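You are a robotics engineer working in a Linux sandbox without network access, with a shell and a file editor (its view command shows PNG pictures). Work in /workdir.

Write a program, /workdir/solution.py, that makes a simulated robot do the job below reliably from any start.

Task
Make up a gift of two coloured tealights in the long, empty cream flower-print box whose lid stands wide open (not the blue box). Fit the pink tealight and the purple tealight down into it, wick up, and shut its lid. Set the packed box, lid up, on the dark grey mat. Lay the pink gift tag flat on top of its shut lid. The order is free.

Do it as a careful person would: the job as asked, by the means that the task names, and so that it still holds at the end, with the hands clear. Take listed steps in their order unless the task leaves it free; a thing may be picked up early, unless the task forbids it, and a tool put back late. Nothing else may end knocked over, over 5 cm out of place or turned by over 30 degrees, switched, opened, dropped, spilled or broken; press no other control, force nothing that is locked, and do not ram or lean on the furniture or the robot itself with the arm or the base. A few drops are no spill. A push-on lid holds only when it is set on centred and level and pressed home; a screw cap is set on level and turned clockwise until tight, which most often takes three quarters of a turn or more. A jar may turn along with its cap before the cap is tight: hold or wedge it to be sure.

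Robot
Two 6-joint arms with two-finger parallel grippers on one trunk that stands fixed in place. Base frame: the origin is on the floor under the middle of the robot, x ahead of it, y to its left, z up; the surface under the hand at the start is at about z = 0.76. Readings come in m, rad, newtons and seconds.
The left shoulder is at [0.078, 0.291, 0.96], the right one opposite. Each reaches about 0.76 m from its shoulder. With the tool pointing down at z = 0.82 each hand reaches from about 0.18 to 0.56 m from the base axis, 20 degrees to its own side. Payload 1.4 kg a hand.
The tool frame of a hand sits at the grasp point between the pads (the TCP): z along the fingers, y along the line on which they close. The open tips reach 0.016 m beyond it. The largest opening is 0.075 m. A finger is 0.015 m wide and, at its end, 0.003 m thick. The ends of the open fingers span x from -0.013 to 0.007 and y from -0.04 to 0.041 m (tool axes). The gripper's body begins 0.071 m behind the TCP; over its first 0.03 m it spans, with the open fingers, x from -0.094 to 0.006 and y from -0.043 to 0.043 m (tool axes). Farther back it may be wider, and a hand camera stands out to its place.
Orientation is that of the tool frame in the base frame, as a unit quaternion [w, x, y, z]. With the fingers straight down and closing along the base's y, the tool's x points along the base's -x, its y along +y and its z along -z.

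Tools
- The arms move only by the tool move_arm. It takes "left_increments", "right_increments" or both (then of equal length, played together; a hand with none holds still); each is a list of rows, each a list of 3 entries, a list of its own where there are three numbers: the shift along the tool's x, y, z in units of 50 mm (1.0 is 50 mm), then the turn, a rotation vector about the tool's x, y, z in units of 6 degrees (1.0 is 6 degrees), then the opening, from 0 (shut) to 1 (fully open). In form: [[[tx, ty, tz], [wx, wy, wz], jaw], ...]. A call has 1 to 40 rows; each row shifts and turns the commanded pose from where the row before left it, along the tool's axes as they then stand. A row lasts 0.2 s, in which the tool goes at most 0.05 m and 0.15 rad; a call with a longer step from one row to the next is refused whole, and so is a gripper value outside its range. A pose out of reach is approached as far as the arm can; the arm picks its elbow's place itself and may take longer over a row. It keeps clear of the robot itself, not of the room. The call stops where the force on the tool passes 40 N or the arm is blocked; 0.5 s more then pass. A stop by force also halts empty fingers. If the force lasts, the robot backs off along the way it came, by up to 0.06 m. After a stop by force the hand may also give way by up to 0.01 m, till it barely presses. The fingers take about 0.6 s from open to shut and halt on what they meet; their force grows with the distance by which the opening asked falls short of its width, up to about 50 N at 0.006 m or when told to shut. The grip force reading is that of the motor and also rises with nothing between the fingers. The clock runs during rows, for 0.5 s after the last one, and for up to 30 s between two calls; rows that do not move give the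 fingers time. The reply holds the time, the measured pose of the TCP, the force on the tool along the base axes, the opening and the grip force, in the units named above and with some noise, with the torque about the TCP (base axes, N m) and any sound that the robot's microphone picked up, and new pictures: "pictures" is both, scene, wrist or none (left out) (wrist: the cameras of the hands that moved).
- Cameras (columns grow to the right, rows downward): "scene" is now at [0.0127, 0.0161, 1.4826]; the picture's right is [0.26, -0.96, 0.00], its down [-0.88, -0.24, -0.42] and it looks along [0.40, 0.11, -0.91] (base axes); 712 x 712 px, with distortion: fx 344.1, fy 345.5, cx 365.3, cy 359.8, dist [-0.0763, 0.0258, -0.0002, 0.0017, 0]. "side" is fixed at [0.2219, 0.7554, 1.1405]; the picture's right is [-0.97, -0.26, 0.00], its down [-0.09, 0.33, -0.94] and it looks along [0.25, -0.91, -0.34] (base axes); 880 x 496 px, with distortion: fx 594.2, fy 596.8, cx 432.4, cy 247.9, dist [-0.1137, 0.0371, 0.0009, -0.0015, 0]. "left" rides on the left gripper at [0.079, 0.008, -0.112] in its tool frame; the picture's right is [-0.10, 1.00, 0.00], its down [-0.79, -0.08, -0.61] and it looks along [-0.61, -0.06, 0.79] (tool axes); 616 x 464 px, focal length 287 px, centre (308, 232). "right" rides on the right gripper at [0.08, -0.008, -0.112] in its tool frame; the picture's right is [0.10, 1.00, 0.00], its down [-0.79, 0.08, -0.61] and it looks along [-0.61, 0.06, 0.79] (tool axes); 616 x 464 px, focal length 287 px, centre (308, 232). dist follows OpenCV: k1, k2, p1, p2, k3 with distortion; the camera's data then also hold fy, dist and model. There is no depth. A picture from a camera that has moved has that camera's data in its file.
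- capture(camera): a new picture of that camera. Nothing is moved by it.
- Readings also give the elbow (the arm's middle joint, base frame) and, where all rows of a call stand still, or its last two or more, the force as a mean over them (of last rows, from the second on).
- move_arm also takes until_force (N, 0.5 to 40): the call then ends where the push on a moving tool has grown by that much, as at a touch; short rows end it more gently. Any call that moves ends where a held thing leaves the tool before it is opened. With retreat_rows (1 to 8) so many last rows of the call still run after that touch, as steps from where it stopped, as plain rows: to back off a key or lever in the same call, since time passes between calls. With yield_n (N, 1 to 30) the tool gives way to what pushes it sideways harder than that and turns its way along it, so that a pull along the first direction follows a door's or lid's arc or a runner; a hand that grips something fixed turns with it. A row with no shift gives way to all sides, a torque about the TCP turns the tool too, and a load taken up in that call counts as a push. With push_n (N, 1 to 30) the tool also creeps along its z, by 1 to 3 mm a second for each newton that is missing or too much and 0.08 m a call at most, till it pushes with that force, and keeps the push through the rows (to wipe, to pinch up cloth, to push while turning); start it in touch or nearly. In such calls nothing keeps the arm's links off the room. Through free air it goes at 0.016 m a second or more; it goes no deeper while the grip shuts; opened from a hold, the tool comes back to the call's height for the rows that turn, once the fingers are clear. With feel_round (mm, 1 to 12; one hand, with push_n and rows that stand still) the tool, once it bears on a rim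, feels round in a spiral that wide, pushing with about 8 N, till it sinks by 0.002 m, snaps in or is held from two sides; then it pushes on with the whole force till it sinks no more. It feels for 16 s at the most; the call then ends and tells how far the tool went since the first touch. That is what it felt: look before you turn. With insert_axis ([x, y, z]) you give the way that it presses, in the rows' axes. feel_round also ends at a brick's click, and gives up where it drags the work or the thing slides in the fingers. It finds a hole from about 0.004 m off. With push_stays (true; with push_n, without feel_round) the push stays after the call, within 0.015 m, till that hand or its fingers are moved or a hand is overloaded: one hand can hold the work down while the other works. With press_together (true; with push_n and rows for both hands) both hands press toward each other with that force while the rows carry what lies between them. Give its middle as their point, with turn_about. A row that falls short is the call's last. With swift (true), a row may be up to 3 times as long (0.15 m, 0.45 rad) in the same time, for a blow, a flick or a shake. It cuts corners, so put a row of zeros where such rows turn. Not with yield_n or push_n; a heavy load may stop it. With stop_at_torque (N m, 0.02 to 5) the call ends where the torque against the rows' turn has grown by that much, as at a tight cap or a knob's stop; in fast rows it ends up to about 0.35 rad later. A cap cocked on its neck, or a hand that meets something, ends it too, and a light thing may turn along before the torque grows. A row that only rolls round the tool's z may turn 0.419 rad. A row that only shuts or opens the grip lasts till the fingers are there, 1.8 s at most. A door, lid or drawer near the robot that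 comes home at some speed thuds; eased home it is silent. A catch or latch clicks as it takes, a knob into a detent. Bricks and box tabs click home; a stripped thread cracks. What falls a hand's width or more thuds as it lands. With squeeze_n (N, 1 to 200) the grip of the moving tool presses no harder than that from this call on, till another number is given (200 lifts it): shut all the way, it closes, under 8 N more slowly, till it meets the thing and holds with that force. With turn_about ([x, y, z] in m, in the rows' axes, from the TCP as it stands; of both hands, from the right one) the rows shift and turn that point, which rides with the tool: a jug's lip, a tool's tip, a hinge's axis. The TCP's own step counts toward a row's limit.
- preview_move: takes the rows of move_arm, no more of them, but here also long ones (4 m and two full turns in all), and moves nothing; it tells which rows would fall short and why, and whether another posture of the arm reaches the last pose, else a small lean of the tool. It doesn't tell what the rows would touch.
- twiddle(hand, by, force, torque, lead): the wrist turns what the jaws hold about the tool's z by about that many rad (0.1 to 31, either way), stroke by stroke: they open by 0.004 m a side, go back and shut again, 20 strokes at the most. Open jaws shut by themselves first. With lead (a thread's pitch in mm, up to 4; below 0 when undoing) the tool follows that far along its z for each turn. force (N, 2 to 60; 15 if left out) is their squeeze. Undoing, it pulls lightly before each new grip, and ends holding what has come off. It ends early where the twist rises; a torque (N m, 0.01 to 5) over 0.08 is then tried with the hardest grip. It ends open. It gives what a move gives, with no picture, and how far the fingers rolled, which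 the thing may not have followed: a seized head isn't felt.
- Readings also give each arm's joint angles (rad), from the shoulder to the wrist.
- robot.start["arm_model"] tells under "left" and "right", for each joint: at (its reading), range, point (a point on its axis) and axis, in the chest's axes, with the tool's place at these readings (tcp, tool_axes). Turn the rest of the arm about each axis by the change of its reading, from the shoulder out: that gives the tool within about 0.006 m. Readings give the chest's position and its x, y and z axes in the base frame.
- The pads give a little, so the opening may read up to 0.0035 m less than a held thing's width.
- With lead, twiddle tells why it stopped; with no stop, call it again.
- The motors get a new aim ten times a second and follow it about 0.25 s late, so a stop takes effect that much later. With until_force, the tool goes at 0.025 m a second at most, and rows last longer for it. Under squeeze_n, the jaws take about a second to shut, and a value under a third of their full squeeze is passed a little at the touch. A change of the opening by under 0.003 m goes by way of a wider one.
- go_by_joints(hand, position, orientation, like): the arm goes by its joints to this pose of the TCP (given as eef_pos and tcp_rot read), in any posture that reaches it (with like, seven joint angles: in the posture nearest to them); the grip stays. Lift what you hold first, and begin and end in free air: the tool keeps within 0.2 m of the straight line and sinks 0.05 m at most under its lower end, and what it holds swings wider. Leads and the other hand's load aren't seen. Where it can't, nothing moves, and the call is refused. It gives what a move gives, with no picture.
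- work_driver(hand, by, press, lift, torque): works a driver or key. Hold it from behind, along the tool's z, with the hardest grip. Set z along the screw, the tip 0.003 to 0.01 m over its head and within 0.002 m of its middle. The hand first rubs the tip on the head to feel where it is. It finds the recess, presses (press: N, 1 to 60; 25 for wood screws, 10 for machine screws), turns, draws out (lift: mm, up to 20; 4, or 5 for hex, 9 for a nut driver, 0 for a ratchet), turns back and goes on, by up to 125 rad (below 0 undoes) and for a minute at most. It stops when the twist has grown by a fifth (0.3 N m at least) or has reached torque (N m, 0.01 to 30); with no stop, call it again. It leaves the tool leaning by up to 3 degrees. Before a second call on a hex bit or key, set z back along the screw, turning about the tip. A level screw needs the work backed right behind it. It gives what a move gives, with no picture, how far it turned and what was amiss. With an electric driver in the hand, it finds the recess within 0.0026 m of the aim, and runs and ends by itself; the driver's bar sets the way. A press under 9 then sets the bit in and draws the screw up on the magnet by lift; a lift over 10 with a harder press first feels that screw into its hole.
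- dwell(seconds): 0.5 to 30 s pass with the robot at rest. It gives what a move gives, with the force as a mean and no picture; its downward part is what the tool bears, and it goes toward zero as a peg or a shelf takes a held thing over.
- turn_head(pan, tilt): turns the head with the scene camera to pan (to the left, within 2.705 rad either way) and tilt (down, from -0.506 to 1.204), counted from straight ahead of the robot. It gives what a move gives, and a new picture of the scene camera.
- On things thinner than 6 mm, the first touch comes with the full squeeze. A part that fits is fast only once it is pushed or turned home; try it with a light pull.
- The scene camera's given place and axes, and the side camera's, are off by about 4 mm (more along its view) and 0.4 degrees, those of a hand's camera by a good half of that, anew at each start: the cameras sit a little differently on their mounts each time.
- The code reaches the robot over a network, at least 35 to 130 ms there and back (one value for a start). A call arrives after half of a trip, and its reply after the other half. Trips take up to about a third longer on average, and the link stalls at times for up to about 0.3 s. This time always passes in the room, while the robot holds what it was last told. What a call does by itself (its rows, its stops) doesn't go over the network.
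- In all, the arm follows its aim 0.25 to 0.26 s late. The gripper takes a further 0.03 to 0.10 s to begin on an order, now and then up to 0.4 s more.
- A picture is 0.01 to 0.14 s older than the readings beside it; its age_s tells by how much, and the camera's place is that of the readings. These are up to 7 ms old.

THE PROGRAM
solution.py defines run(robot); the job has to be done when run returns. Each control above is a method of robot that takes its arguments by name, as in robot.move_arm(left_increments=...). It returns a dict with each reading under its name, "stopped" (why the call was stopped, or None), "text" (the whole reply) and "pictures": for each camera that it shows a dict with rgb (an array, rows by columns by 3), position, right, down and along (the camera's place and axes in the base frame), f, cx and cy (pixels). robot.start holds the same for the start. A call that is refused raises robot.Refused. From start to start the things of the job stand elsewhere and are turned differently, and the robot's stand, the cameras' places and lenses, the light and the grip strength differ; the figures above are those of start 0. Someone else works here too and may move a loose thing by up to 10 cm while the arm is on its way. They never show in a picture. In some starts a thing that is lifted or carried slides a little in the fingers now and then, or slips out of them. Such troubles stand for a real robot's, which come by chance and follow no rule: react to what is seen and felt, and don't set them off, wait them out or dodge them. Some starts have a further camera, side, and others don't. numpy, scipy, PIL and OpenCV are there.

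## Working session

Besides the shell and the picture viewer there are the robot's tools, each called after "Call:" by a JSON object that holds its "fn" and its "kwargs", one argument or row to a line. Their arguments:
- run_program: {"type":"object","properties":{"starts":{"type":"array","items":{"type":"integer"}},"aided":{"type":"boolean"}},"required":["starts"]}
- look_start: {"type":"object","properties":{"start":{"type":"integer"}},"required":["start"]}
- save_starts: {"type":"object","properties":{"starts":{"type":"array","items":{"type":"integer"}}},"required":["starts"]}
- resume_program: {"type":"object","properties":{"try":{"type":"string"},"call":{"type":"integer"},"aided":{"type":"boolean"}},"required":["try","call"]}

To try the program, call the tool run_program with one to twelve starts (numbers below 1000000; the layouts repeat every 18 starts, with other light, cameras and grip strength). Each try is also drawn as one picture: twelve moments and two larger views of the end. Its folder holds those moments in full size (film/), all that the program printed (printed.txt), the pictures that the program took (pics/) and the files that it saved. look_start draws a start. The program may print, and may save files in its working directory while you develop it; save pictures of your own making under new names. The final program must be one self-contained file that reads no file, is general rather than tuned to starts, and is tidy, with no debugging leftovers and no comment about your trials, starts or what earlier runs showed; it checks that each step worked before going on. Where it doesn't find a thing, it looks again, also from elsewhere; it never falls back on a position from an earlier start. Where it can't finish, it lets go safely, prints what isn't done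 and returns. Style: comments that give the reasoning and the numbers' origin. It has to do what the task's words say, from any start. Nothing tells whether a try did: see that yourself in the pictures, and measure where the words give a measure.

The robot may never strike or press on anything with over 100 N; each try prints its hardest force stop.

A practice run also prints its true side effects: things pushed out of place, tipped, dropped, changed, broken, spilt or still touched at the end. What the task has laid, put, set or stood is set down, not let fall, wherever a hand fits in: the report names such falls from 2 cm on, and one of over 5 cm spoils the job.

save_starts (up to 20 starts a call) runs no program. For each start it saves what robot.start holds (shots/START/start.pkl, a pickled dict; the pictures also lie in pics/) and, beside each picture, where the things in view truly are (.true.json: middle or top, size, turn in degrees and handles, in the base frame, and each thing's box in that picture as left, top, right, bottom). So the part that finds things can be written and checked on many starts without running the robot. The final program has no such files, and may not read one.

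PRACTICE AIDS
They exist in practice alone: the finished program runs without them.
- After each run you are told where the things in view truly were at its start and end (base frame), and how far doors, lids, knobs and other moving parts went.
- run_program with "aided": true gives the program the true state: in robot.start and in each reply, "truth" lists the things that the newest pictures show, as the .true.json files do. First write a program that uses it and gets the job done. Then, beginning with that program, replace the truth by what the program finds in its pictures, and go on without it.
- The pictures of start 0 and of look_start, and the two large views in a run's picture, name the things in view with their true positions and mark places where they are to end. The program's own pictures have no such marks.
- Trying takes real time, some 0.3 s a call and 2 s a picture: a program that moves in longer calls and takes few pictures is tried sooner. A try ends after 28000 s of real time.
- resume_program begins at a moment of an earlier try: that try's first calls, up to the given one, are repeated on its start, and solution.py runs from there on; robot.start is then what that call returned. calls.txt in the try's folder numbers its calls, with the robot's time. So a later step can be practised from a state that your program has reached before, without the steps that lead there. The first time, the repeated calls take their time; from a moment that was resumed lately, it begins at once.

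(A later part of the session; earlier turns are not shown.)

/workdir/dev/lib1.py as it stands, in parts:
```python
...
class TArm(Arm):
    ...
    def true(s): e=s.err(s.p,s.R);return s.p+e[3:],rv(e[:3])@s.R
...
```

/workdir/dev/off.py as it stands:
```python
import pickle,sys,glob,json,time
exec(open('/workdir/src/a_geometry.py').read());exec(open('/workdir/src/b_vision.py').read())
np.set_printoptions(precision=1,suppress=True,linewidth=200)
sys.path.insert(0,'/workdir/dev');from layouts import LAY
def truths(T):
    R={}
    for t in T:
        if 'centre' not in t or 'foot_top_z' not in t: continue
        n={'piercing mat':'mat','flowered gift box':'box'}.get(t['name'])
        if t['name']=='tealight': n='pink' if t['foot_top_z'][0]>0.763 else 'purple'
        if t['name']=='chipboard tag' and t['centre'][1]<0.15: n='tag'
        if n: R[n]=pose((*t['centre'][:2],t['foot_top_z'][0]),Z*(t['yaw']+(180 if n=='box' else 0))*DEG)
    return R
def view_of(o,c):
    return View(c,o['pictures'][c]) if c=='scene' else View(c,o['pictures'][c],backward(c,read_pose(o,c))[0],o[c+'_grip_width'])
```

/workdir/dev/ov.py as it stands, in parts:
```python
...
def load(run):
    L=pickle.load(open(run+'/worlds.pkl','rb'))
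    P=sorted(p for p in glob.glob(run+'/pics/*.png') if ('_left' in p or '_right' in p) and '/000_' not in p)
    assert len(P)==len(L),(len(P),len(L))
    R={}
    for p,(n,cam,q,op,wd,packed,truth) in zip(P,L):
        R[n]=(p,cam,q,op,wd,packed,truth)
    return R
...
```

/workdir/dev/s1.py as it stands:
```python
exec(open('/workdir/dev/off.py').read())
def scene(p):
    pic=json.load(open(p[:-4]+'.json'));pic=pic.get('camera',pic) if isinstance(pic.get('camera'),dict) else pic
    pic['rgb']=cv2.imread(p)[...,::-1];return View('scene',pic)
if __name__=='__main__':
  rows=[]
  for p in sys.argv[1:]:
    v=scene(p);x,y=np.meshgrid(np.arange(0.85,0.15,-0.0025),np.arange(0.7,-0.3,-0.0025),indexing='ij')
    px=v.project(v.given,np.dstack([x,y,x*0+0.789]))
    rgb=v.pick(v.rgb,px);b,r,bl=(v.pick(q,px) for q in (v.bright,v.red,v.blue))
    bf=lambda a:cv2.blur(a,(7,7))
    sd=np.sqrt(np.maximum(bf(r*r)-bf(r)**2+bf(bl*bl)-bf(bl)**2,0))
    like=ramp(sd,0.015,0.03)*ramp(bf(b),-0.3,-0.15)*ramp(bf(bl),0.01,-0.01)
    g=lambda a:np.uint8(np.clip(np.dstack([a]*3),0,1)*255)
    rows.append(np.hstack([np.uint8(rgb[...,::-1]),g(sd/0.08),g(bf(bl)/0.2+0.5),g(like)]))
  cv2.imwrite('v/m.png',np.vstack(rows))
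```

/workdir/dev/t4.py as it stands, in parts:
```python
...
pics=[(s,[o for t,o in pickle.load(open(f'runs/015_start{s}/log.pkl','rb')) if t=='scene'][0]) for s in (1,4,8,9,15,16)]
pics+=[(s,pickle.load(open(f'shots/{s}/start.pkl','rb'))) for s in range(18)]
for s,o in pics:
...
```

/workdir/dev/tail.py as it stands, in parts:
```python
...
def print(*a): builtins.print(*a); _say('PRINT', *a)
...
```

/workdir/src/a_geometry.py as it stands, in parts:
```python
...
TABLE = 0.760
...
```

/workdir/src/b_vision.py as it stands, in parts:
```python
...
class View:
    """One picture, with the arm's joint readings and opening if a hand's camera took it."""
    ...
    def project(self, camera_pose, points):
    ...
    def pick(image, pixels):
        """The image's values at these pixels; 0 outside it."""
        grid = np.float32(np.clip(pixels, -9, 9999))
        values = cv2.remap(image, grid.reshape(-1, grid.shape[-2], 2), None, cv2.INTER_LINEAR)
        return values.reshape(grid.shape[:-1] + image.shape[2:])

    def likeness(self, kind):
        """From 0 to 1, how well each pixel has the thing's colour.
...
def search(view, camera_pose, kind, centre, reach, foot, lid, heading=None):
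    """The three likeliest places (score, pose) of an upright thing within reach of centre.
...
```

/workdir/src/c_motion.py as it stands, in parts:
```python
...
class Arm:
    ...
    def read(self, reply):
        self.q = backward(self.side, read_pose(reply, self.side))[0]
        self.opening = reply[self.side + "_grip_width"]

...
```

```bash
cd /workdir && grep -n "search pink\|search tag\|search purple" runs/032_start36/out.txt | head -24 | cut -c1-120; python3 - <<'EOF'
exec(open('/workdir/dev/ov.py').read().split("if __name__")[0])
P=sorted(glob.glob('runs/032_start36/pics/*_scene.png'))[:3];print(P)
ims=[]
for p in P:
    pic=json.load(open(p[:-4]+'.json'));pic['rgb']=cv2.imread(p)[...,::-1];v=View('scene',pic)
    c=v.project(v.given,np.array([0.495,-0.066,0.78]));k=3;h=70
    M=np.float32([[k,0,-k*(c[0]-h)],[0,k,-k*(c[1]-h)]])
    a=cv2.warpAffine(cv2.imread(p),M,(2*h*k,2*h*k),flags=cv2.INTER_CUBIC)
    b=cv2.warpAffine(cv2.cvtColor(np.uint8(v.likeness('pink')*255),cv2.COLOR_GRAY2BGR),M,(2*h*k,2*h*k))
    ims.append(np.vstack([a,b]))
    for nm,pt in (('pink',(0.495,-0.066,0.78)),('tag',(0.328,-0.181,0.761)),('purple',(0.508,0.268,0.776)),('pad',(0.52,-0.02,0.765)),('desk',(0.4,-0.1,0.76))):
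        u,w_=np.int32(v.project(v.given,np.array(pt)));s=np.s_[w_-3:w_+4,u-3:u+4]
        print(nm,v.rgb[s].mean((0,1)).round(),[round(float(np.median(x[s])),3) for x in (v.bright,v.red,v.blue)])
cv2.imwrite('v/m.png',np.hstack(ims))
EOF
```

```text
8:      search tag 0.73@0.682,-0.010 0.72@0.325,-0.180 0.63@0.657,-0.035
9:      search pink 0.59@0.863,-0.050 0.58@0.597,-0.062 0.58@0.667,0.255
10:      search purple 0.49@0.805,-0.398 0.49@0.615,0.482 0.48@0.620,0.537
11:      search tag 0.73@0.682,-0.010 0.72@0.325,-0.180 0.63@0.657,-0.035
12:      search pink 0.59@0.863,-0.050 0.58@0.597,-0.062 0.58@0.667,0.255
13:      search purple 0.49@0.805,-0.398 0.49@0.615,0.482 0.48@0.620,0.537
14:      search tag 0.91@0.328,-0.180 0.71@0.685,-0.010 0.64@0.613,-0.083
16:      search pink 0.52@0.497,-0.068 0.52@0.863,-0.048 0.52@0.667,0.255
17:      search purple 0.88@0.507,0.268 0.52@0.617,0.487 0.46@0.623,0.537
19:      search pink 0.52@0.497,-0.070 0.52@0.863,-0.048 0.52@0.667,0.255
20:      search pink 0.61@0.860,-0.048 0.51@0.597,-0.105 0.48@0.347,-0.173
21:      search pink 0.61@0.860,-0.048 0.51@0.597,-0.105 0.48@0.347,-0.173
22:      search pink 0.60@0.662,0.255 0.54@0.857,-0.045 0.52@0.597,-0.107
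23:      search pink 0.60@0.662,0.255 0.54@0.857,-0.045 0.52@0.597,-0.107
24:      search pink 0.66@0.863,-0.048 0.53@0.600,-0.062 0.48@0.593,-0.098
25:      search pink 0.66@0.863,-0.048 0.53@0.600,-0.062 0.48@0.593,-0.098
27:      search pink 0.12@0.497,0.138 0.06@0.507,0.155 0.04@0.485,0.158
28:      search pink 0.12@0.497,0.138 0.06@0.507,0.155 0.04@0.485,0.158
30:      search pink 0.68@0.372,-0.185 0.57@0.362,-0.168 0.25@0.342,-0.170
31:      search pink 0.68@0.372,-0.185 0.57@0.362,-0.168 0.25@0.342,-0.170
33:      search pink 0.73@0.352,-0.180 0.42@0.362,-0.198 0.39@0.342,-0.163
70:      search pink 0.42@0.292,-0.172 0.38@0.349,-0.172 0.30@0.289,-0.191
72:      search pink 0.58@0.865,-0.045 0.54@0.675,0.255 0.50@0.603,-0.107
75:      search pink 0.42@0.292,-0.172 0.38@0.349,-0.172 0.30@0.289,-0.191
['runs/032_start36/pics/000_scene.png', 'runs/032_start36/pics/004_scene.png', 'runs/032_start36/pics/005_scene.png']
pink [251. 241. 250.] [-0.012, 0.037, 0.036]
tag [255. 234. 254.] [-0.026, 0.079, 0.08]
purple [218. 204. 238.] [-0.09, 0.065, 0.149]
pad [227. 225. 226.] [-0.006, 0.002, 0.001]
desk [255. 255. 255.] [0.0, -0.001, -0.0]
pink [251. 236. 250.] [-0.021, 0.058, 0.058]
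tag [255. 233. 255.] [-0.029, 0.088, 0.088]
purple [244. 229. 250.] [-0.038, 0.064, 0.085]
pad [215. 212. 213.] [-0.053, 0.004, 0.001]
desk [255. 255. 255.] [0.0, 0.0, 0.0]
pink [254. 236. 253.] [-0.025, 0.071, 0.068]
tag [255. 231. 253.] [-0.034, 0.096, 0.092]
purple [238. 223. 252.] [-0.063, 0.062, 0.117]
pad [195. 191. 190.] [-0.19, 0.017, 0.0]
desk [255. 255. 255.] [0.001, -0.001, 0.0]
```

View /workdir/v/m.png

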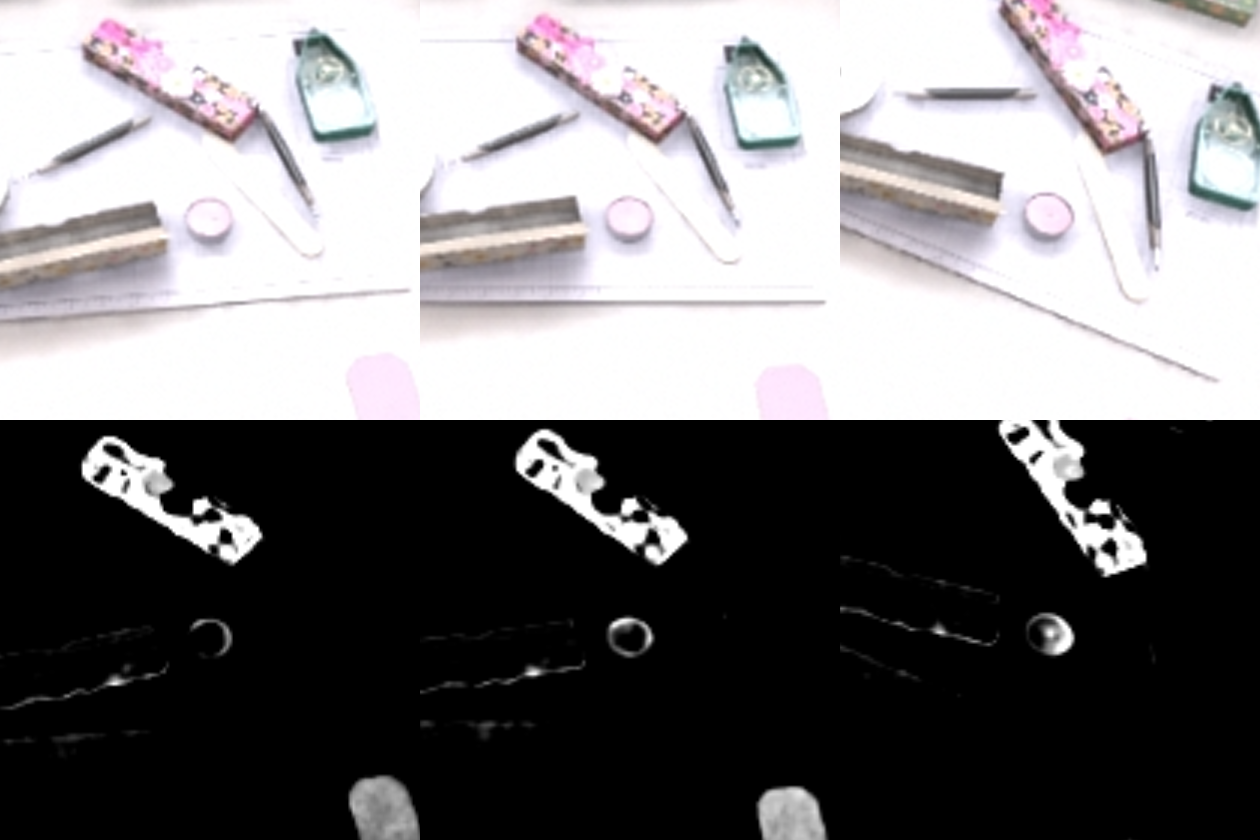

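```bash
cd /workdir && ls shots | sort -n | tr '\n' ' '; ls shots/0 shots/0/pics; cat dev/ov.py | head -30; cat dev/s3.py | head -50; nproc
```

```text
0 1 2 3 4 5 6 7 8 9 10 11 12 13 14 15 16 17 shots/0:
pics
start.pkl

shots/0/pics:
000_left.json
000_left.png
000_left.true.json
000_right.json
000_right.png
000_right.true.json
000_scene.json
000_scene.png
000_scene.true.json
000_side.json
000_side.png
000_side.true.json
# overlay of the belief on hand views of a run: ov.py run out kind calls...
exec(open('/workdir/dev/off.py').read())
import os
def load(run):
    L=pickle.load(open(run+'/worlds.pkl','rb'))
    P=sorted(p for p in glob.glob(run+'/pics/*.png') if ('_left' in p or '_right' in p) and '/000_' not in p)
    assert len(P)==len(L),(len(P),len(L))
    R={}
    for p,(n,cam,q,op,wd,packed,truth) in zip(P,L):
        R[n]=(p,cam,q,op,wd,packed,truth)
    return R
def get(R,n):
    p,cam,q,op,wd,packed,truth=R[n]
    pic=json.load(open(p[:-4]+'.json'));pic=pic.get('camera',pic) if isinstance(pic.get('camera'),dict) else pic
    pic['rgb']=cv2.imread(p)[...,::-1]
    w=World();w.__dict__.update(wd)
    return View(cam,pic,q,op),w,pic['rgb']
def draw(view,w,rgb,names,centre,half=70,k=4):
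    c=np.int32(view.project(w.camera(view),w.thing(centre)[:3,3]+Z*0.008))
    M=np.float32([[k,0,-k*(c[0]-half)+(k-1)/2],[0,k,-k*(c[1]-half)+(k-1)/2]])
    im=cv2.warpAffine(np.ascontiguousarray(rgb[...,::-1]),M,(2*half*k,2*half*k),flags=cv2.INTER_CUBIC)
    im=np.uint8(255*(im/255.)**0.75)
    for name in names:
        eye=apply(inverse(w.thing(name)),w.camera(view)[:3,3])
        p,d,l=sample_edges(outline(name,eye,w.lid),0.004)
        P=apply(w.thing(name),with_lid(p,l,w.lid));h=w.hidden(view,P,name)
        for (u,v),hh in zip(view.project(w.camera(view),P)@M[:,:2].T+M[:,2],h):
            cv2.circle(im,(int(round(u)),int(round(v))),1,(255,0,0) if hh else (0,255,0),-1)
    return im
if __name__=='__main__':
exec(open('/workdir/dev/s1.py').read().split("if __name__")[0])
rows=[]
for p in sys.argv[1:]:
    v=scene(p);x,y=np.meshgrid(np.arange(0.55,0.12,-0.0012),np.arange(0.4,-0.1,-0.0012),indexing='ij')
    px=v.project(v.given,np.dstack([x,y,x*0+0.789]))
    g=lambda a:np.uint8(np.clip(np.dstack([a]*3),0,1)*255)
    rows.append(np.hstack([np.uint8(v.pick(v.rgb,px)[...,::-1]),g(v.pick(v.likeness('box'),px)),g(v.flowers(px,0.0012))]))
cv2.imwrite('v/m.png',np.vstack(rows))
2
```

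Call:
{"fn": "save_starts", "kwargs": {
  "starts": [200,201,202,203,204,205,206,207,208,209,210,211,212,213,214,215,216,217,218,219]
}}

```text
shots/200: start.pkl, pics/000_scene.true.json, pics/000_right.true.json, pics/000_left.true.json, pics/000_side.true.json
shots/201: start.pkl, pics/000_scene.true.json, pics/000_right.true.json, pics/000_left.true.json, pics/000_side.true.json
shots/202: start.pkl, pics/000_scene.true.json, pics/000_right.true.json, pics/000_left.true.json, pics/000_side.true.json
shots/203: start.pkl, pics/000_scene.true.json, pics/000_right.true.json, pics/000_left.true.json, pics/000_side.true.json
shots/204: start.pkl, pics/000_scene.true.json, pics/000_right.true.json, pics/000_left.true.json, pics/000_side.true.json
shots/205: start.pkl, pics/000_scene.true.json, pics/000_right.true.json, pics/000_left.true.json, pics/000_side.true.json
shots/206: start.pkl, pics/000_scene.true.json, pics/000_right.true.json, pics/000_left.true.json, pics/000_side.true.json
shots/207: start.pkl, pics/000_scene.true.json, pics/000_right.true.json, pics/000_left.true.json, pics/000_side.true.json
shots/208: start.pkl, pics/000_scene.true.json, pics/000_right.true.json, pics/000_left.true.json, pics/000_side.true.json
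shots/209: start.pkl, pics/000_scene.true.json, pics/000_right.true.json, pics/000_left.true.json, pics/000_side.true.json
shots/210: start.pkl, pics/000_scene.true.json, pics/000_right.true.json, pics/000_left.true.json, pics/000_side.true.json
shots/211: start.pkl, pics/000_scene.true.json, pics/000_right.true.json, pics/000_left.true.json, pics/000_side.true.json
shots/212: start.pkl, pics/000_scene.true.json, pics/000_right.true.json, pics/000_left.true.json, pics/000_side.true.json
shots/213: start.pkl, pics/000_scene.true.json, pics/000_right.true.json, pics/000_left.true.json, pics/000_side.true.json
shots/214: start.pkl, pics/000_scene.true.json, pics/000_right.true.json, pics/000_left.true.json, pics/000_side.true.json
shots/215: start.pkl, pics/000_scene.true.json, pics/000_right.true.json, pics/000_left.true.json, pics/000_side.true.json
shots/216: start.pkl, pics/000_scene.true.json, pics/000_right.true.json, pics/000_left.true.json, pics/000_side.true.json
shots/217: start.pkl, pics/000_scene.true.json, pics/000_right.true.json, pics/000_left.true.json, pics/000_side.true.json
shots/218: start.pkl, pics/000_scene.true.json, pics/000_right.true.json, pics/000_left.true.json, pics/000_side.true.json
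shots/219: start.pkl, pics/000_scene.true.json, pics/000_right.true.json, pics/000_left.true.json, pics/000_side.true.json
```

Call:
{"fn": "save_starts", "kwargs": {
  "starts": [220,221,222,223,224,225,226,227,228,229,230,231,232,233,234,235,236,237,238,239]
}}

```text
shots/220: start.pkl, pics/000_scene.true.json, pics/000_right.true.json, pics/000_left.true.json, pics/000_side.true.json
shots/221: start.pkl, pics/000_scene.true.json, pics/000_right.true.json, pics/000_left.true.json, pics/000_side.true.json
shots/222: start.pkl, pics/000_scene.true.json, pics/000_right.true.json, pics/000_left.true.json, pics/000_side.true.json
shots/223: start.pkl, pics/000_scene.true.json, pics/000_right.true.json, pics/000_left.true.json, pics/000_side.true.json
shots/224: start.pkl, pics/000_scene.true.json, pics/000_right.true.json, pics/000_left.true.json, pics/000_side.true.json
shots/225: start.pkl, pics/000_scene.true.json, pics/000_right.true.json, pics/000_left.true.json, pics/000_side.true.json
shots/226: start.pkl, pics/000_scene.true.json, pics/000_right.true.json, pics/000_left.true.json, pics/000_side.true.json
shots/227: start.pkl, pics/000_scene.true.json, pics/000_right.true.json, pics/000_left.true.json, pics/000_side.true.json
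shots/228: start.pkl, pics/000_scene.true.json, pics/000_right.true.json, pics/000_left.true.json, pics/000_side.true.json
shots/229: start.pkl, pics/000_scene.true.json, pics/000_right.true.json, pics/000_left.true.json, pics/000_side.true.json
shots/230: start.pkl, pics/000_scene.true.json, pics/000_right.true.json, pics/000_left.true.json, pics/000_side.true.json
shots/231: start.pkl, pics/000_scene.true.json, pics/000_right.true.json, pics/000_left.true.json, pics/000_side.true.json
shots/232: start.pkl, pics/000_scene.true.json, pics/000_right.true.json, pics/000_left.true.json, pics/000_side.true.json
shots/233: start.pkl, pics/000_scene.true.json, pics/000_right.true.json, pics/000_left.true.json, pics/000_side.true.json
shots/234: start.pkl, pics/000_scene.true.json, pics/000_right.true.json, pics/000_left.true.json, pics/000_side.true.json
shots/235: start.pkl, pics/000_scene.true.json, pics/000_right.true.json, pics/000_left.true.json, pics/000_side.true.json
shots/236: start.pkl, pics/000_scene.true.json, pics/000_right.true.json, pics/000_left.true.json, pics/000_side.true.json
shots/237: start.pkl, pics/000_scene.true.json, pics/000_right.true.json, pics/000_left.true.json, pics/000_side.true.json
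shots/238: start.pkl, pics/000_scene.true.json, pics/000_right.true.json, pics/000_left.true.json, pics/000_side.true.json
shots/239: start.pkl, pics/000_scene.true.json, pics/000_right.true.json, pics/000_left.true.json, pics/000_side.true.json
```

Call:
{"fn": "save_starts", "kwargs": {
  "starts": [240,241,242,243,244,245,246,247,248,249,250,251,252,253,254,255,256,257,258,259]
}}

```text
shots/240: start.pkl, pics/000_scene.true.json, pics/000_right.true.json, pics/000_left.true.json, pics/000_side.true.json
shots/241: start.pkl, pics/000_scene.true.json, pics/000_right.true.json, pics/000_left.true.json, pics/000_side.true.json
shots/242: start.pkl, pics/000_scene.true.json, pics/000_right.true.json, pics/000_left.true.json, pics/000_side.true.json
shots/243: start.pkl, pics/000_scene.true.json, pics/000_right.true.json, pics/000_left.true.json, pics/000_side.true.json
shots/244: start.pkl, pics/000_scene.true.json, pics/000_right.true.json, pics/000_left.true.json, pics/000_side.true.json
shots/245: start.pkl, pics/000_scene.true.json, pics/000_right.true.json, pics/000_left.true.json, pics/000_side.true.json
shots/246: start.pkl, pics/000_scene.true.json, pics/000_right.true.json, pics/000_left.true.json, pics/000_side.true.json
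shots/247: start.pkl, pics/000_scene.true.json, pics/000_right.true.json, pics/000_left.true.json, pics/000_side.true.json
shots/248: start.pkl, pics/000_scene.true.json, pics/000_right.true.json, pics/000_left.true.json, pics/000_side.true.json
shots/249: start.pkl, pics/000_scene.true.json, pics/000_right.true.json, pics/000_left.true.json, pics/000_side.true.json
shots/250: start.pkl, pics/000_scene.true.json, pics/000_right.true.json, pics/000_left.true.json, pics/000_side.true.json
shots/251: start.pkl, pics/000_scene.true.json, pics/000_right.true.json, pics/000_left.true.json, pics/000_side.true.json
shots/252: start.pkl, pics/000_scene.true.json, pics/000_right.true.json, pics/000_left.true.json, pics/000_side.true.json
shots/253: start.pkl, pics/000_scene.true.json, pics/000_right.true.json, pics/000_left.true.json, pics/000_side.true.json
shots/254: start.pkl, pics/000_scene.true.json, pics/000_right.true.json, pics/000_left.true.json, pics/000_side.true.json
shots/255: start.pkl, pics/000_scene.true.json, pics/000_right.true.json, pics/000_left.true.json, pics/000_side.true.json
shots/256: start.pkl, pics/000_scene.true.json, pics/000_right.true.json, pics/000_left.true.json, pics/000_side.true.json
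shots/257: start.pkl, pics/000_scene.true.json, pics/000_right.true.json, pics/000_left.true.json, pics/000_side.true.json
shots/258: start.pkl, pics/000_scene.true.json, pics/000_right.true.json, pics/000_left.true.json, pics/000_side.true.json
shots/259: start.pkl, pics/000_scene.true.json, pics/000_right.true.json, pics/000_left.true.json, pics/000_side.true.json
```

Call:
{"fn": "save_starts", "kwargs": {
  "starts": [260,261,262,263,264,265,266,267,268,269,270,271,272,273,274,275,276,277,278,36]
}}

```text
shots/260: start.pkl, pics/000_scene.true.json, pics/000_right.true.json, pics/000_left.true.json, pics/000_side.true.json
shots/261: start.pkl, pics/000_scene.true.json, pics/000_right.true.json, pics/000_left.true.json, pics/000_side.true.json
shots/262: start.pkl, pics/000_scene.true.json, pics/000_right.true.json, pics/000_left.true.json, pics/000_side.true.json
shots/263: start.pkl, pics/000_scene.true.json, pics/000_right.true.json, pics/000_left.true.json, pics/000_side.true.json
shots/264: start.pkl, pics/000_scene.true.json, pics/000_right.true.json, pics/000_left.true.json, pics/000_side.true.json
shots/265: start.pkl, pics/000_scene.true.json, pics/000_right.true.json, pics/000_left.true.json, pics/000_side.true.json
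shots/266: start.pkl, pics/000_scene.true.json, pics/000_right.true.json, pics/000_left.true.json, pics/000_side.true.json
shots/267: start.pkl, pics/000_scene.true.json, pics/000_right.true.json, pics/000_left.true.json, pics/000_side.true.json
shots/268: start.pkl, pics/000_scene.true.json, pics/000_right.true.json, pics/000_left.true.json, pics/000_side.true.json
shots/269: start.pkl, pics/000_scene.true.json, pics/000_right.true.json, pics/000_left.true.json, pics/000_side.true.json
shots/270: start.pkl, pics/000_scene.true.json, pics/000_right.true.json, pics/000_left.true.json, pics/000_side.true.json
shots/271: start.pkl, pics/000_scene.true.json, pics/000_right.true.json, pics/000_left.true.json, pics/000_side.true.json
shots/272: start.pkl, pics/000_scene.true.json, pics/000_right.true.json, pics/000_left.true.json, pics/000_side.true.json
shots/273: start.pkl, pics/000_scene.true.json, pics/000_right.true.json, pics/000_left.true.json, pics/000_side.true.json
shots/274: start.pkl, pics/000_scene.true.json, pics/000_right.true.json, pics/000_left.true.json, pics/000_side.true.json
shots/275: start.pkl, pics/000_scene.true.json, pics/000_right.true.json, pics/000_left.true.json, pics/000_side.true.json
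shots/276: start.pkl, pics/000_scene.true.json, pics/000_right.true.json, pics/000_left.true.json, pics/000_side.true.json
shots/277: start.pkl, pics/000_scene.true.json, pics/000_right.true.json, pics/000_left.true.json, pics/000_side.true.json
shots/278: start.pkl, pics/000_scene.true.json, pics/000_right.true.json, pics/000_left.true.json, pics/000_side.true.json
shots/36: start.pkl, pics/000_scene.true.json, pics/000_right.true.json, pics/000_left.true.json, pics/000_side.true.json
```

```bash
cd /workdir && cat dev/off.py; cat dev/s1.py; python3 -c "
import json;t=json.load(open('shots/200/pics/000_scene.true.json'));print(type(t), [ (k) for k in t][:2] if isinstance(t,dict) else t[:2])"
```

```text
import pickle,sys,glob,json,time
exec(open('/workdir/src/a_geometry.py').read());exec(open('/workdir/src/b_vision.py').read())
np.set_printoptions(precision=1,suppress=True,linewidth=200)
sys.path.insert(0,'/workdir/dev');from layouts import LAY
def truths(T):
    R={}
    for t in T:
        if 'centre' not in t or 'foot_top_z' not in t: continue
        n={'piercing mat':'mat','flowered gift box':'box'}.get(t['name'])
        if t['name']=='tealight': n='pink' if t['foot_top_z'][0]>0.763 else 'purple'
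        if t['name']=='chipboard tag' and t['centre'][1]<0.15: n='tag'
        if n: R[n]=pose((*t['centre'][:2],t['foot_top_z'][0]),Z*(t['yaw']+(180 if n=='box' else 0))*DEG)
    return R
def view_of(o,c):
    return View(c,o['pictures'][c]) if c=='scene' else View(c,o['pictures'][c],backward(c,read_pose(o,c))[0],o[c+'_grip_width'])
exec(open('/workdir/dev/off.py').read())
def scene(p):
    pic=json.load(open(p[:-4]+'.json'));pic=pic.get('camera',pic) if isinstance(pic.get('camera'),dict) else pic
    pic['rgb']=cv2.imread(p)[...,::-1];return View('scene',pic)
if __name__=='__main__':
  rows=[]
  for p in sys.argv[1:]:
    v=scene(p);x,y=np.meshgrid(np.arange(0.85,0.15,-0.0025),np.arange(0.7,-0.3,-0.0025),indexing='ij')
    px=v.project(v.given,np.dstack([x,y,x*0+0.789]))
    rgb=v.pick(v.rgb,px);b,r,bl=(v.pick(q,px) for q in (v.bright,v.red,v.blue))
    bf=lambda a:cv2.blur(a,(7,7))
    sd=np.sqrt(np.maximum(bf(r*r)-bf(r)**2+bf(bl*bl)-bf(bl)**2,0))
    like=ramp(sd,0.015,0.03)*ramp(bf(b),-0.3,-0.15)*ramp(bf(bl),0.01,-0.01)
    g=lambda a:np.uint8(np.clip(np.dstack([a]*3),0,1)*255)
    rows.append(np.hstack([np.uint8(rgb[...,::-1]),g(sd/0.08),g(bf(bl)/0.2+0.5),g(like)]))
  cv2.imwrite('v/m.png',np.vstack(rows))
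<class 'dict'> ['time_s', 'things']
```

```bash
cd /workdir && cat > dev/g1.py <<'EOF'
# colours of the things in the saved starts, by exposure
exec(open('/workdir/dev/off.py').read())
import os
def shots():
    for s in sorted(map(int,os.listdir('shots'))):
        o=pickle.load(open(f'shots/{s}/start.pkl','rb'))
        T={}
        for c in ('side','left','right','scene'):
            f=f'shots/{s}/pics/000_{c}.true.json'
            if os.path.exists(f): T.update(truths(json.load(open(f))['things']))
        yield s,o,T
if __name__=='__main__':
  rows=[]
  for s,o,T in shots():
    v=view_of(o,'scene');ims=[];vals=[]
    for n in ('pink','purple','tag'):
        if n not in T: ims.append(np.zeros((64,64,3),np.uint8));vals.append([np.nan]*6);continue
        r=search(v,v.given,n,T[n][:2,3],0.015,T[n][2,3],0)[0]
        P=T[n][:3,3]+Z*(0.015 if n!='tag' else 0)
        c=v.project(v.given,P);k=2;h=16
        ims.append(cv2.warpAffine(np.ascontiguousarray(o['pictures']['scene']['rgb'][...,::-1]),np.float32([[k,0,-k*(c[0]-h)],[0,k,-k*(c[1]-h)]]),(64,64),flags=cv2.INTER_CUBIC))
        if r[0]>0.4: c=v.project(v.given,r[1][:3,3]+Z*(0.015 if n!='tag' else 0))
        u,w=np.int32(np.round(c));sl=np.s_[w-3:w+4,u-3:u+4]
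        vals.append([np.median(x[sl]) for x in (v.bright,v.red,v.blue)]+[np.median(v.rgb[sl][...,1]),np.median(v.rgb[sl].max(2)),r[0]])
    x,y=np.meshgrid(np.arange(0.2,0.5,0.01),np.arange(-0.3,0.3,0.01));d=v.pick(v.rgb,v.project(v.given,np.dstack([x,y,x*0+TABLE]))).reshape(-1,3)
    rows.append((np.percentile(d.mean(1),70),s,np.hstack(ims),vals,np.percentile(d,70,axis=0)))
  rows.sort(key=lambda r:-r[0]+ (0.01*r[3][0][1] if r[3][0][1]==r[3][0][1] else 0))
  np.set_printoptions(precision=2)
  for e,s,im,vals,d in rows:
    cv2.putText(im,str(s),(1,10),0,0.35,(0,0,0),1)
    if e>244 or min(v[5] for v in vals)<0.85 or e<175: print(s,d.round(),*[' '.join(f'{x:.2f}' if abs(x)<2 else f'{x:.0f}' for x in v)+' |' for v in vals])
  ims=[r[2] for r in rows]
  while len(ims)%7: ims.append(ims[0]*0)
  cv2.imwrite('v/m.png',np.vstack([np.hstack(ims[i:i+7]) for i in range(0,len(ims),7)]))
EOF
python3 dev/g1.py
```

```text
36 [255. 255. 255.] -0.02 0.04 0.04 243 254 0.14 | -0.08 0.07 0.15 217 254 0.98 | -0.03 0.08 0.08 234 255 0.51 |
227 [255. 254. 255.] -0.01 0.08 0.08 233 254 0.40 | -0.14 0.05 0.19 199 240 1.00 | -0.05 0.16 0.11 215 255 1.00 |
263 [253. 245. 248.] -0.02 0.13 0.09 217 254 0.96 | -0.15 0.05 0.18 190 230 1.00 | -0.06 0.20 0.09 203 255 1.00 |
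277 [255. 245. 245.] -0.01 0.09 0.08 223 254 0.65 | -0.12 0.04 0.16 199 234 0.99 | -0.07 0.17 0.09 205 255 1.00 |
17 [250. 241. 243.] -0.01 0.10 0.09 219 253 0.72 | -1.61 0.02 -0.00 42 45 0.00 | -0.03 0.16 0.09 210 255 1.00 |
12 [246. 239. 246.] 0.01 0.12 0.10 218 254 0.95 | -1.35 0.01 -0.02 56 59 0.01 | -0.01 0.16 0.09 210 255 1.00 |
254 [234. 235. 243.] -0.00 0.12 0.09 214 242 0.94 | -1.40 -0.02 0.05 52 56 0.00 | -0.06 0.19 0.09 196 238 1.00 |
0 [239. 233. 239.] 0.02 0.14 0.09 213 252 0.99 | -1.72 -0.00 0.02 35 37 0.00 | -0.01 0.19 0.09 201 251 1.00 |
275 [242. 235. 234.] -0.02 0.13 0.08 210 247 0.99 | -1.55 0.03 -0.02 44 47 0.00 | -0.06 0.19 0.09 197 246 1.00 |
264 [229. 236. 245.] -0.01 0.14 0.09 210 239 0.98 | -1.34 0.02 -0.05 56 56 0.00 | -0.00 0.19 0.09 207 244 1.00 |
211 [239. 228. 230.] -0.01 0.13 0.09 202 241 0.98 | -1.39 -0.02 0.03 50 52 0.00 | -0.00 0.16 0.09 203 250 1.00 |
231 [240. 227. 225.] -0.00 0.14 0.09 207 252 1.00 | -0.89 -0.07 0.05 90 94 0.00 | -0.11 0.21 0.09 181 236 1.00 |
229 [240. 226. 224.] -0.02 0.11 0.09 206 248 0.87 | -1.45 -0.02 0.02 48 52 0.00 | -0.02 0.16 0.08 204 255 1.00 |
249 [232. 228. 231.] -0.01 0.15 0.10 205 241 0.99 | -1.40 0.03 -0.03 51 54 0.00 | -0.11 0.21 0.09 181 229 1.00 |
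259 [242. 225. 221.] 0.00 0.14 0.09 205 252 0.99 | -1.38 0.01 0.02 51 55 0.29 | -0.09 0.21 0.09 181 241 1.00 |
228 [219. 226. 241.] 0.01 0.15 0.09 207 242 1.00 | -1.12 -0.06 0.05 70 78 0.00 | -0.04 0.20 0.09 194 230 1.00 |
253 [233. 224. 227.] -0.01 0.15 0.09 199 239 1.00 | -1.67 -0.01 0.03 36 37 0.00 | -0.03 0.19 0.09 194 244 1.00 |
15 [234. 223. 223.] -0.00 0.12 0.08 206 243 0.99 | -1.50 0.04 -0.03 44 49 0.00 | -0.10 0.20 0.09 181 232 1.00 |
217 [231. 222. 225.] -0.04 0.15 0.09 194 233 0.99 | -0.98 -0.04 0.04 78 83 0.00 | -0.03 0.20 0.09 192 243 1.00 |
204 [234. 224. 220.] 0.02 0.13 0.09 207 246 1.00 | -1.30 -0.05 0.06 55 58 0.00 | -0.04 0.19 0.09 192 243 1.00 |
203 [227. 224. 225.] -0.02 0.14 0.09 199 232 1.00 | -1.33 -0.03 0.03 54 56 0.00 | -0.07 0.20 0.09 187 231 1.00 |
218 [232. 223. 220.] -0.01 0.15 0.10 200 242 1.00 | -1.36 0.03 0.00 51 55 0.17 | -0.08 0.20 0.09 182 233 1.00 |
201 [222. 223. 230.] -0.03 0.14 0.09 195 225 0.97 | -1.09 0.01 0.07 66 76 0.18 | -0.07 0.19 0.09 183 223 1.00 |
7 [231. 224. 221.] 0.04 0.13 0.09 208 243 0.97 | -1.07 -0.05 0.03 70 71 0.00 | -0.04 0.20 0.09 186 234 1.00 |
215 [234. 221. 216.] 0.01 0.14 0.09 206 250 1.00 | -0.15 0.02 0.15 178 202 0.76 | 0.00 0.18 0.09 202 255 1.00 |
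272 [232. 220. 217.] -0.02 0.14 0.09 196 241 1.00 | -0.26 0.04 0.15 156 180 0.65 | -0.08 0.20 0.09 180 234 1.00 |
235 [236. 216. 213.] 0.00 0.14 0.09 197 246 0.98 | -0.79 -0.07 0.05 93 97 0.00 | -0.03 0.19 0.09 188 248 1.00 |
207 [229. 216. 213.] -0.05 0.15 0.10 185 229 0.96 | -0.56 0.02 0.14 111 128 0.67 | -0.09 0.20 0.09 175 228 0.93 |
270 [231. 214. 213.] 0.00 0.14 0.09 190 237 1.00 | -1.57 -0.00 -0.01 38 41 0.00 | 0.00 0.18 0.09 188 245 1.00 |
276 [228. 216. 214.] 0.02 0.13 0.09 199 239 0.97 | -1.49 -0.04 0.05 42 45 0.00 | -0.03 0.19 0.09 186 238 1.00 |
2 [211. 218. 227.] -0.02 0.13 0.09 195 222 0.97 | -0.63 0.04 0.13 105 125 0.72 | -0.07 0.20 0.09 181 214 1.00 |
243 [219. 216. 218.] 0.02 0.14 0.09 200 232 0.99 | -0.18 0.02 0.15 168 192 0.68 | -0.02 0.18 0.10 188 231 1.00 |
274 [223. 213. 215.] -0.02 0.16 0.09 184 224 0.99 | -1.40 -0.02 0.03 46 48 0.00 | -0.06 0.21 0.09 173 224 1.00 |
210 [216. 215. 221.] 0.01 0.15 0.09 196 228 0.99 | -1.43 0.02 -0.04 46 47 0.00 | -0.02 0.19 0.09 188 228 1.00 |
256 [211. 215. 226.] 0.01 0.15 0.10 192 222 1.00 | -0.94 -0.05 0.03 77 85 0.00 | -0.05 0.21 0.09 177 214 1.00 |
9 [224. 213. 212.] -0.03 0.14 0.10 184 225 0.93 | -0.19 0.02 0.15 162 182 0.68 | -0.08 0.20 0.10 172 222 1.00 |
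219 [222. 213. 213.] -0.02 0.14 0.09 186 226 0.99 | -0.37 0.03 0.13 133 152 0.52 | -0.03 0.19 0.09 183 233 1.00 |
250 [216. 212. 216.] -0.02 0.14 0.09 189 223 0.98 | -1.40 -0.02 0.06 46 51 0.23 | -0.10 0.21 0.09 171 215 1.00 |
257 [219. 212. 213.] -0.00 0.13 0.08 195 229 0.99 | -1.81 0.00 0.00 29 30 0.00 | -0.08 0.20 0.09 175 221 1.00 |
247 [221. 210. 212.] 0.00 0.15 0.10 188 228 0.98 | -1.71 -0.04 0.05 32 34 0.00 | -0.00 0.19 0.09 186 235 1.00 |
238 [216. 208. 217.] -0.03 0.15 0.10 181 220 1.00 | -0.14 0.02 0.16 166 199 0.73 | -0.07 0.21 0.09 170 218 1.00 |
4 [215. 209. 215.] 0.04 0.15 0.09 193 229 1.00 | -1.57 -0.00 0.00 38 39 0.00 | -0.07 0.21 0.09 170 216 1.00 |
220 [217. 207. 212.] -0.04 0.15 0.10 179 217 0.98 | -1.72 -0.01 0.01 31 34 0.00 | -0.06 0.20 0.09 172 221 1.00 |
6 [213. 209. 213.] 0.00 0.15 0.09 187 220 1.00 | -1.32 -0.05 0.03 50 52 0.00 | -0.02 0.20 0.09 180 223 1.00 |
200 [220. 206. 206.] -0.00 0.13 0.08 187 228 0.99 | -1.50 0.04 0.01 40 45 0.18 | -0.08 0.19 0.09 169 221 1.00 |
212 [219. 206. 205.] 0.01 0.14 0.09 189 231 1.00 | -1.41 0.03 0.02 44 48 0.32 | -0.03 0.19 0.09 177 227 1.00 |
213 [220. 206. 204.] -0.00 0.14 0.09 188 232 1.00 | -1.56 0.02 -0.02 38 42 0.00 | -0.11 0.21 0.09 164 217 1.00 |
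202 [218. 207. 205.] -0.02 0.15 0.09 182 223 1.00 | -1.30 -0.03 0.03 51 51 0.00 | -0.06 0.20 0.09 171 220 1.00 |
237 [214. 206. 204.] -0.00 0.14 0.09 182 220 1.00 | -1.73 -0.02 -0.00 30 32 0.00 | -0.05 0.20 0.09 170 219 1.00 |
223 [208. 205. 206.] 0.00 0.14 0.09 190 224 1.00 | -0.98 -0.06 0.04 73 76 0.00 | -0.11 0.21 0.09 166 208 1.00 |
252 [226. 202. 192.] -0.01 0.15 0.10 180 234 1.00 | -1.25 -0.02 0.02 52 57 0.00 | -0.02 0.19 0.09 175 237 1.00 |
271 [208. 204. 207.] -0.01 0.14 0.09 183 215 0.99 | -1.39 0.01 -0.02 46 47 0.00 | -0.03 0.19 0.09 176 219 1.00 |
221 [207. 205. 206.] -0.02 0.14 0.09 180 211 0.99 | -0.82 -0.05 0.05 85 91 0.07 | -0.06 0.20 0.09 169 209 1.00 |
3 [205. 200. 205.] -0.00 0.14 0.09 179 212 1.00 | -1.85 0.00 0.03 25 27 0.00 | -0.04 0.20 0.09 169 213 1.00 |
251 [214. 199. 196.] -0.01 0.15 0.09 179 225 1.00 | -1.78 0.01 -0.01 28 31 0.00 | -0.04 0.20 0.10 170 224 1.00 |
208 [206. 199. 205.] -0.00 0.14 0.09 181 215 0.98 | -1.38 0.04 -0.04 45 48 0.00 | -0.03 0.19 0.10 172 215 1.00 |
246 [205. 200. 203.] 0.02 0.15 0.10 182 216 1.00 | -0.73 0.01 0.11 87 99 0.49 | -0.01 0.19 0.09 176 218 1.00 |
10 [197. 197. 211.] 0.01 0.15 0.09 180 211 0.99 | -1.36 -0.01 0.02 45 50 0.00 | -0.02 0.20 0.10 171 209 1.00 |
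5 [213. 195. 194.] -0.04 0.15 0.09 170 216 1.00 | -1.37 0.03 -0.04 44 50 0.00 | -0.04 0.20 0.09 166 223 1.00 |
239 [211. 197. 193.] -0.02 0.15 0.09 175 218 1.00 | -1.47 0.04 -0.05 41 45 0.00 | -0.08 0.21 0.09 162 214 1.00 |
234 [206. 197. 199.] -0.03 0.14 0.09 173 209 0.99 | -1.83 -0.01 0.01 26 27 0.00 | -0.01 0.20 0.10 172 219 1.00 |
230 [210. 193. 192.] -0.05 0.14 0.09 166 209 0.96 | -1.28 -0.05 0.05 48 51 0.00 | -0.07 0.20 0.10 159 213 0.99 |
8 [204. 194. 196.] -0.07 0.17 0.09 172 211 1.00 | -0.16 0.03 0.17 160 194 1.00 | -0.08 0.22 0.08 168 218 0.78 |
266 [203. 194. 195.] -0.00 0.14 0.10 175 211 0.96 | -0.25 0.03 0.15 137 161 0.71 | -0.03 0.19 0.09 168 212 1.00 |
14 [200. 195. 195.] -0.00 0.15 0.09 175 209 1.00 | -0.19 0.04 0.15 148 173 0.61 | -0.03 0.19 0.10 169 211 1.00 |
13 [199. 194. 196.] -0.03 0.15 0.10 171 204 0.99 | -1.51 -0.01 -0.01 38 39 0.00 | -0.01 0.19 0.09 172 214 1.00 |
269 [192. 191. 198.] -0.06 0.13 0.08 164 193 0.77 | -0.15 0.02 0.14 156 184 0.52 | -0.04 0.20 0.10 165 204 1.00 |
1 [186. 190. 197.] -0.01 0.15 0.09 171 195 1.00 | -0.29 0.02 0.15 131 159 0.59 | -0.05 0.20 0.09 162 194 1.00 |
225 [190. 180. 183.] 0.00 0.14 0.10 161 198 1.00 | -1.51 -0.03 0.04 34 36 0.00 | -0.07 0.20 0.10 147 191 1.00 |
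206 [187. 178. 181.] -0.09 0.17 0.09 157 192 1.00 | -0.17 0.03 0.17 147 180 1.00 | -0.09 0.20 0.07 155 196 0.73 |
241 [184. 176. 177.] -0.05 0.15 0.09 151 183 0.99 | -0.74 -0.00 0.12 75 86 0.58 | -0.07 0.21 0.09 143 186 1.00 |
233 [152. 160. 171.] -0.05 0.14 0.09 140 162 1.00 | -1.45 -0.01 -0.03 33 34 0.00 | -0.05 0.20 0.10 137 161 1.00 |
```

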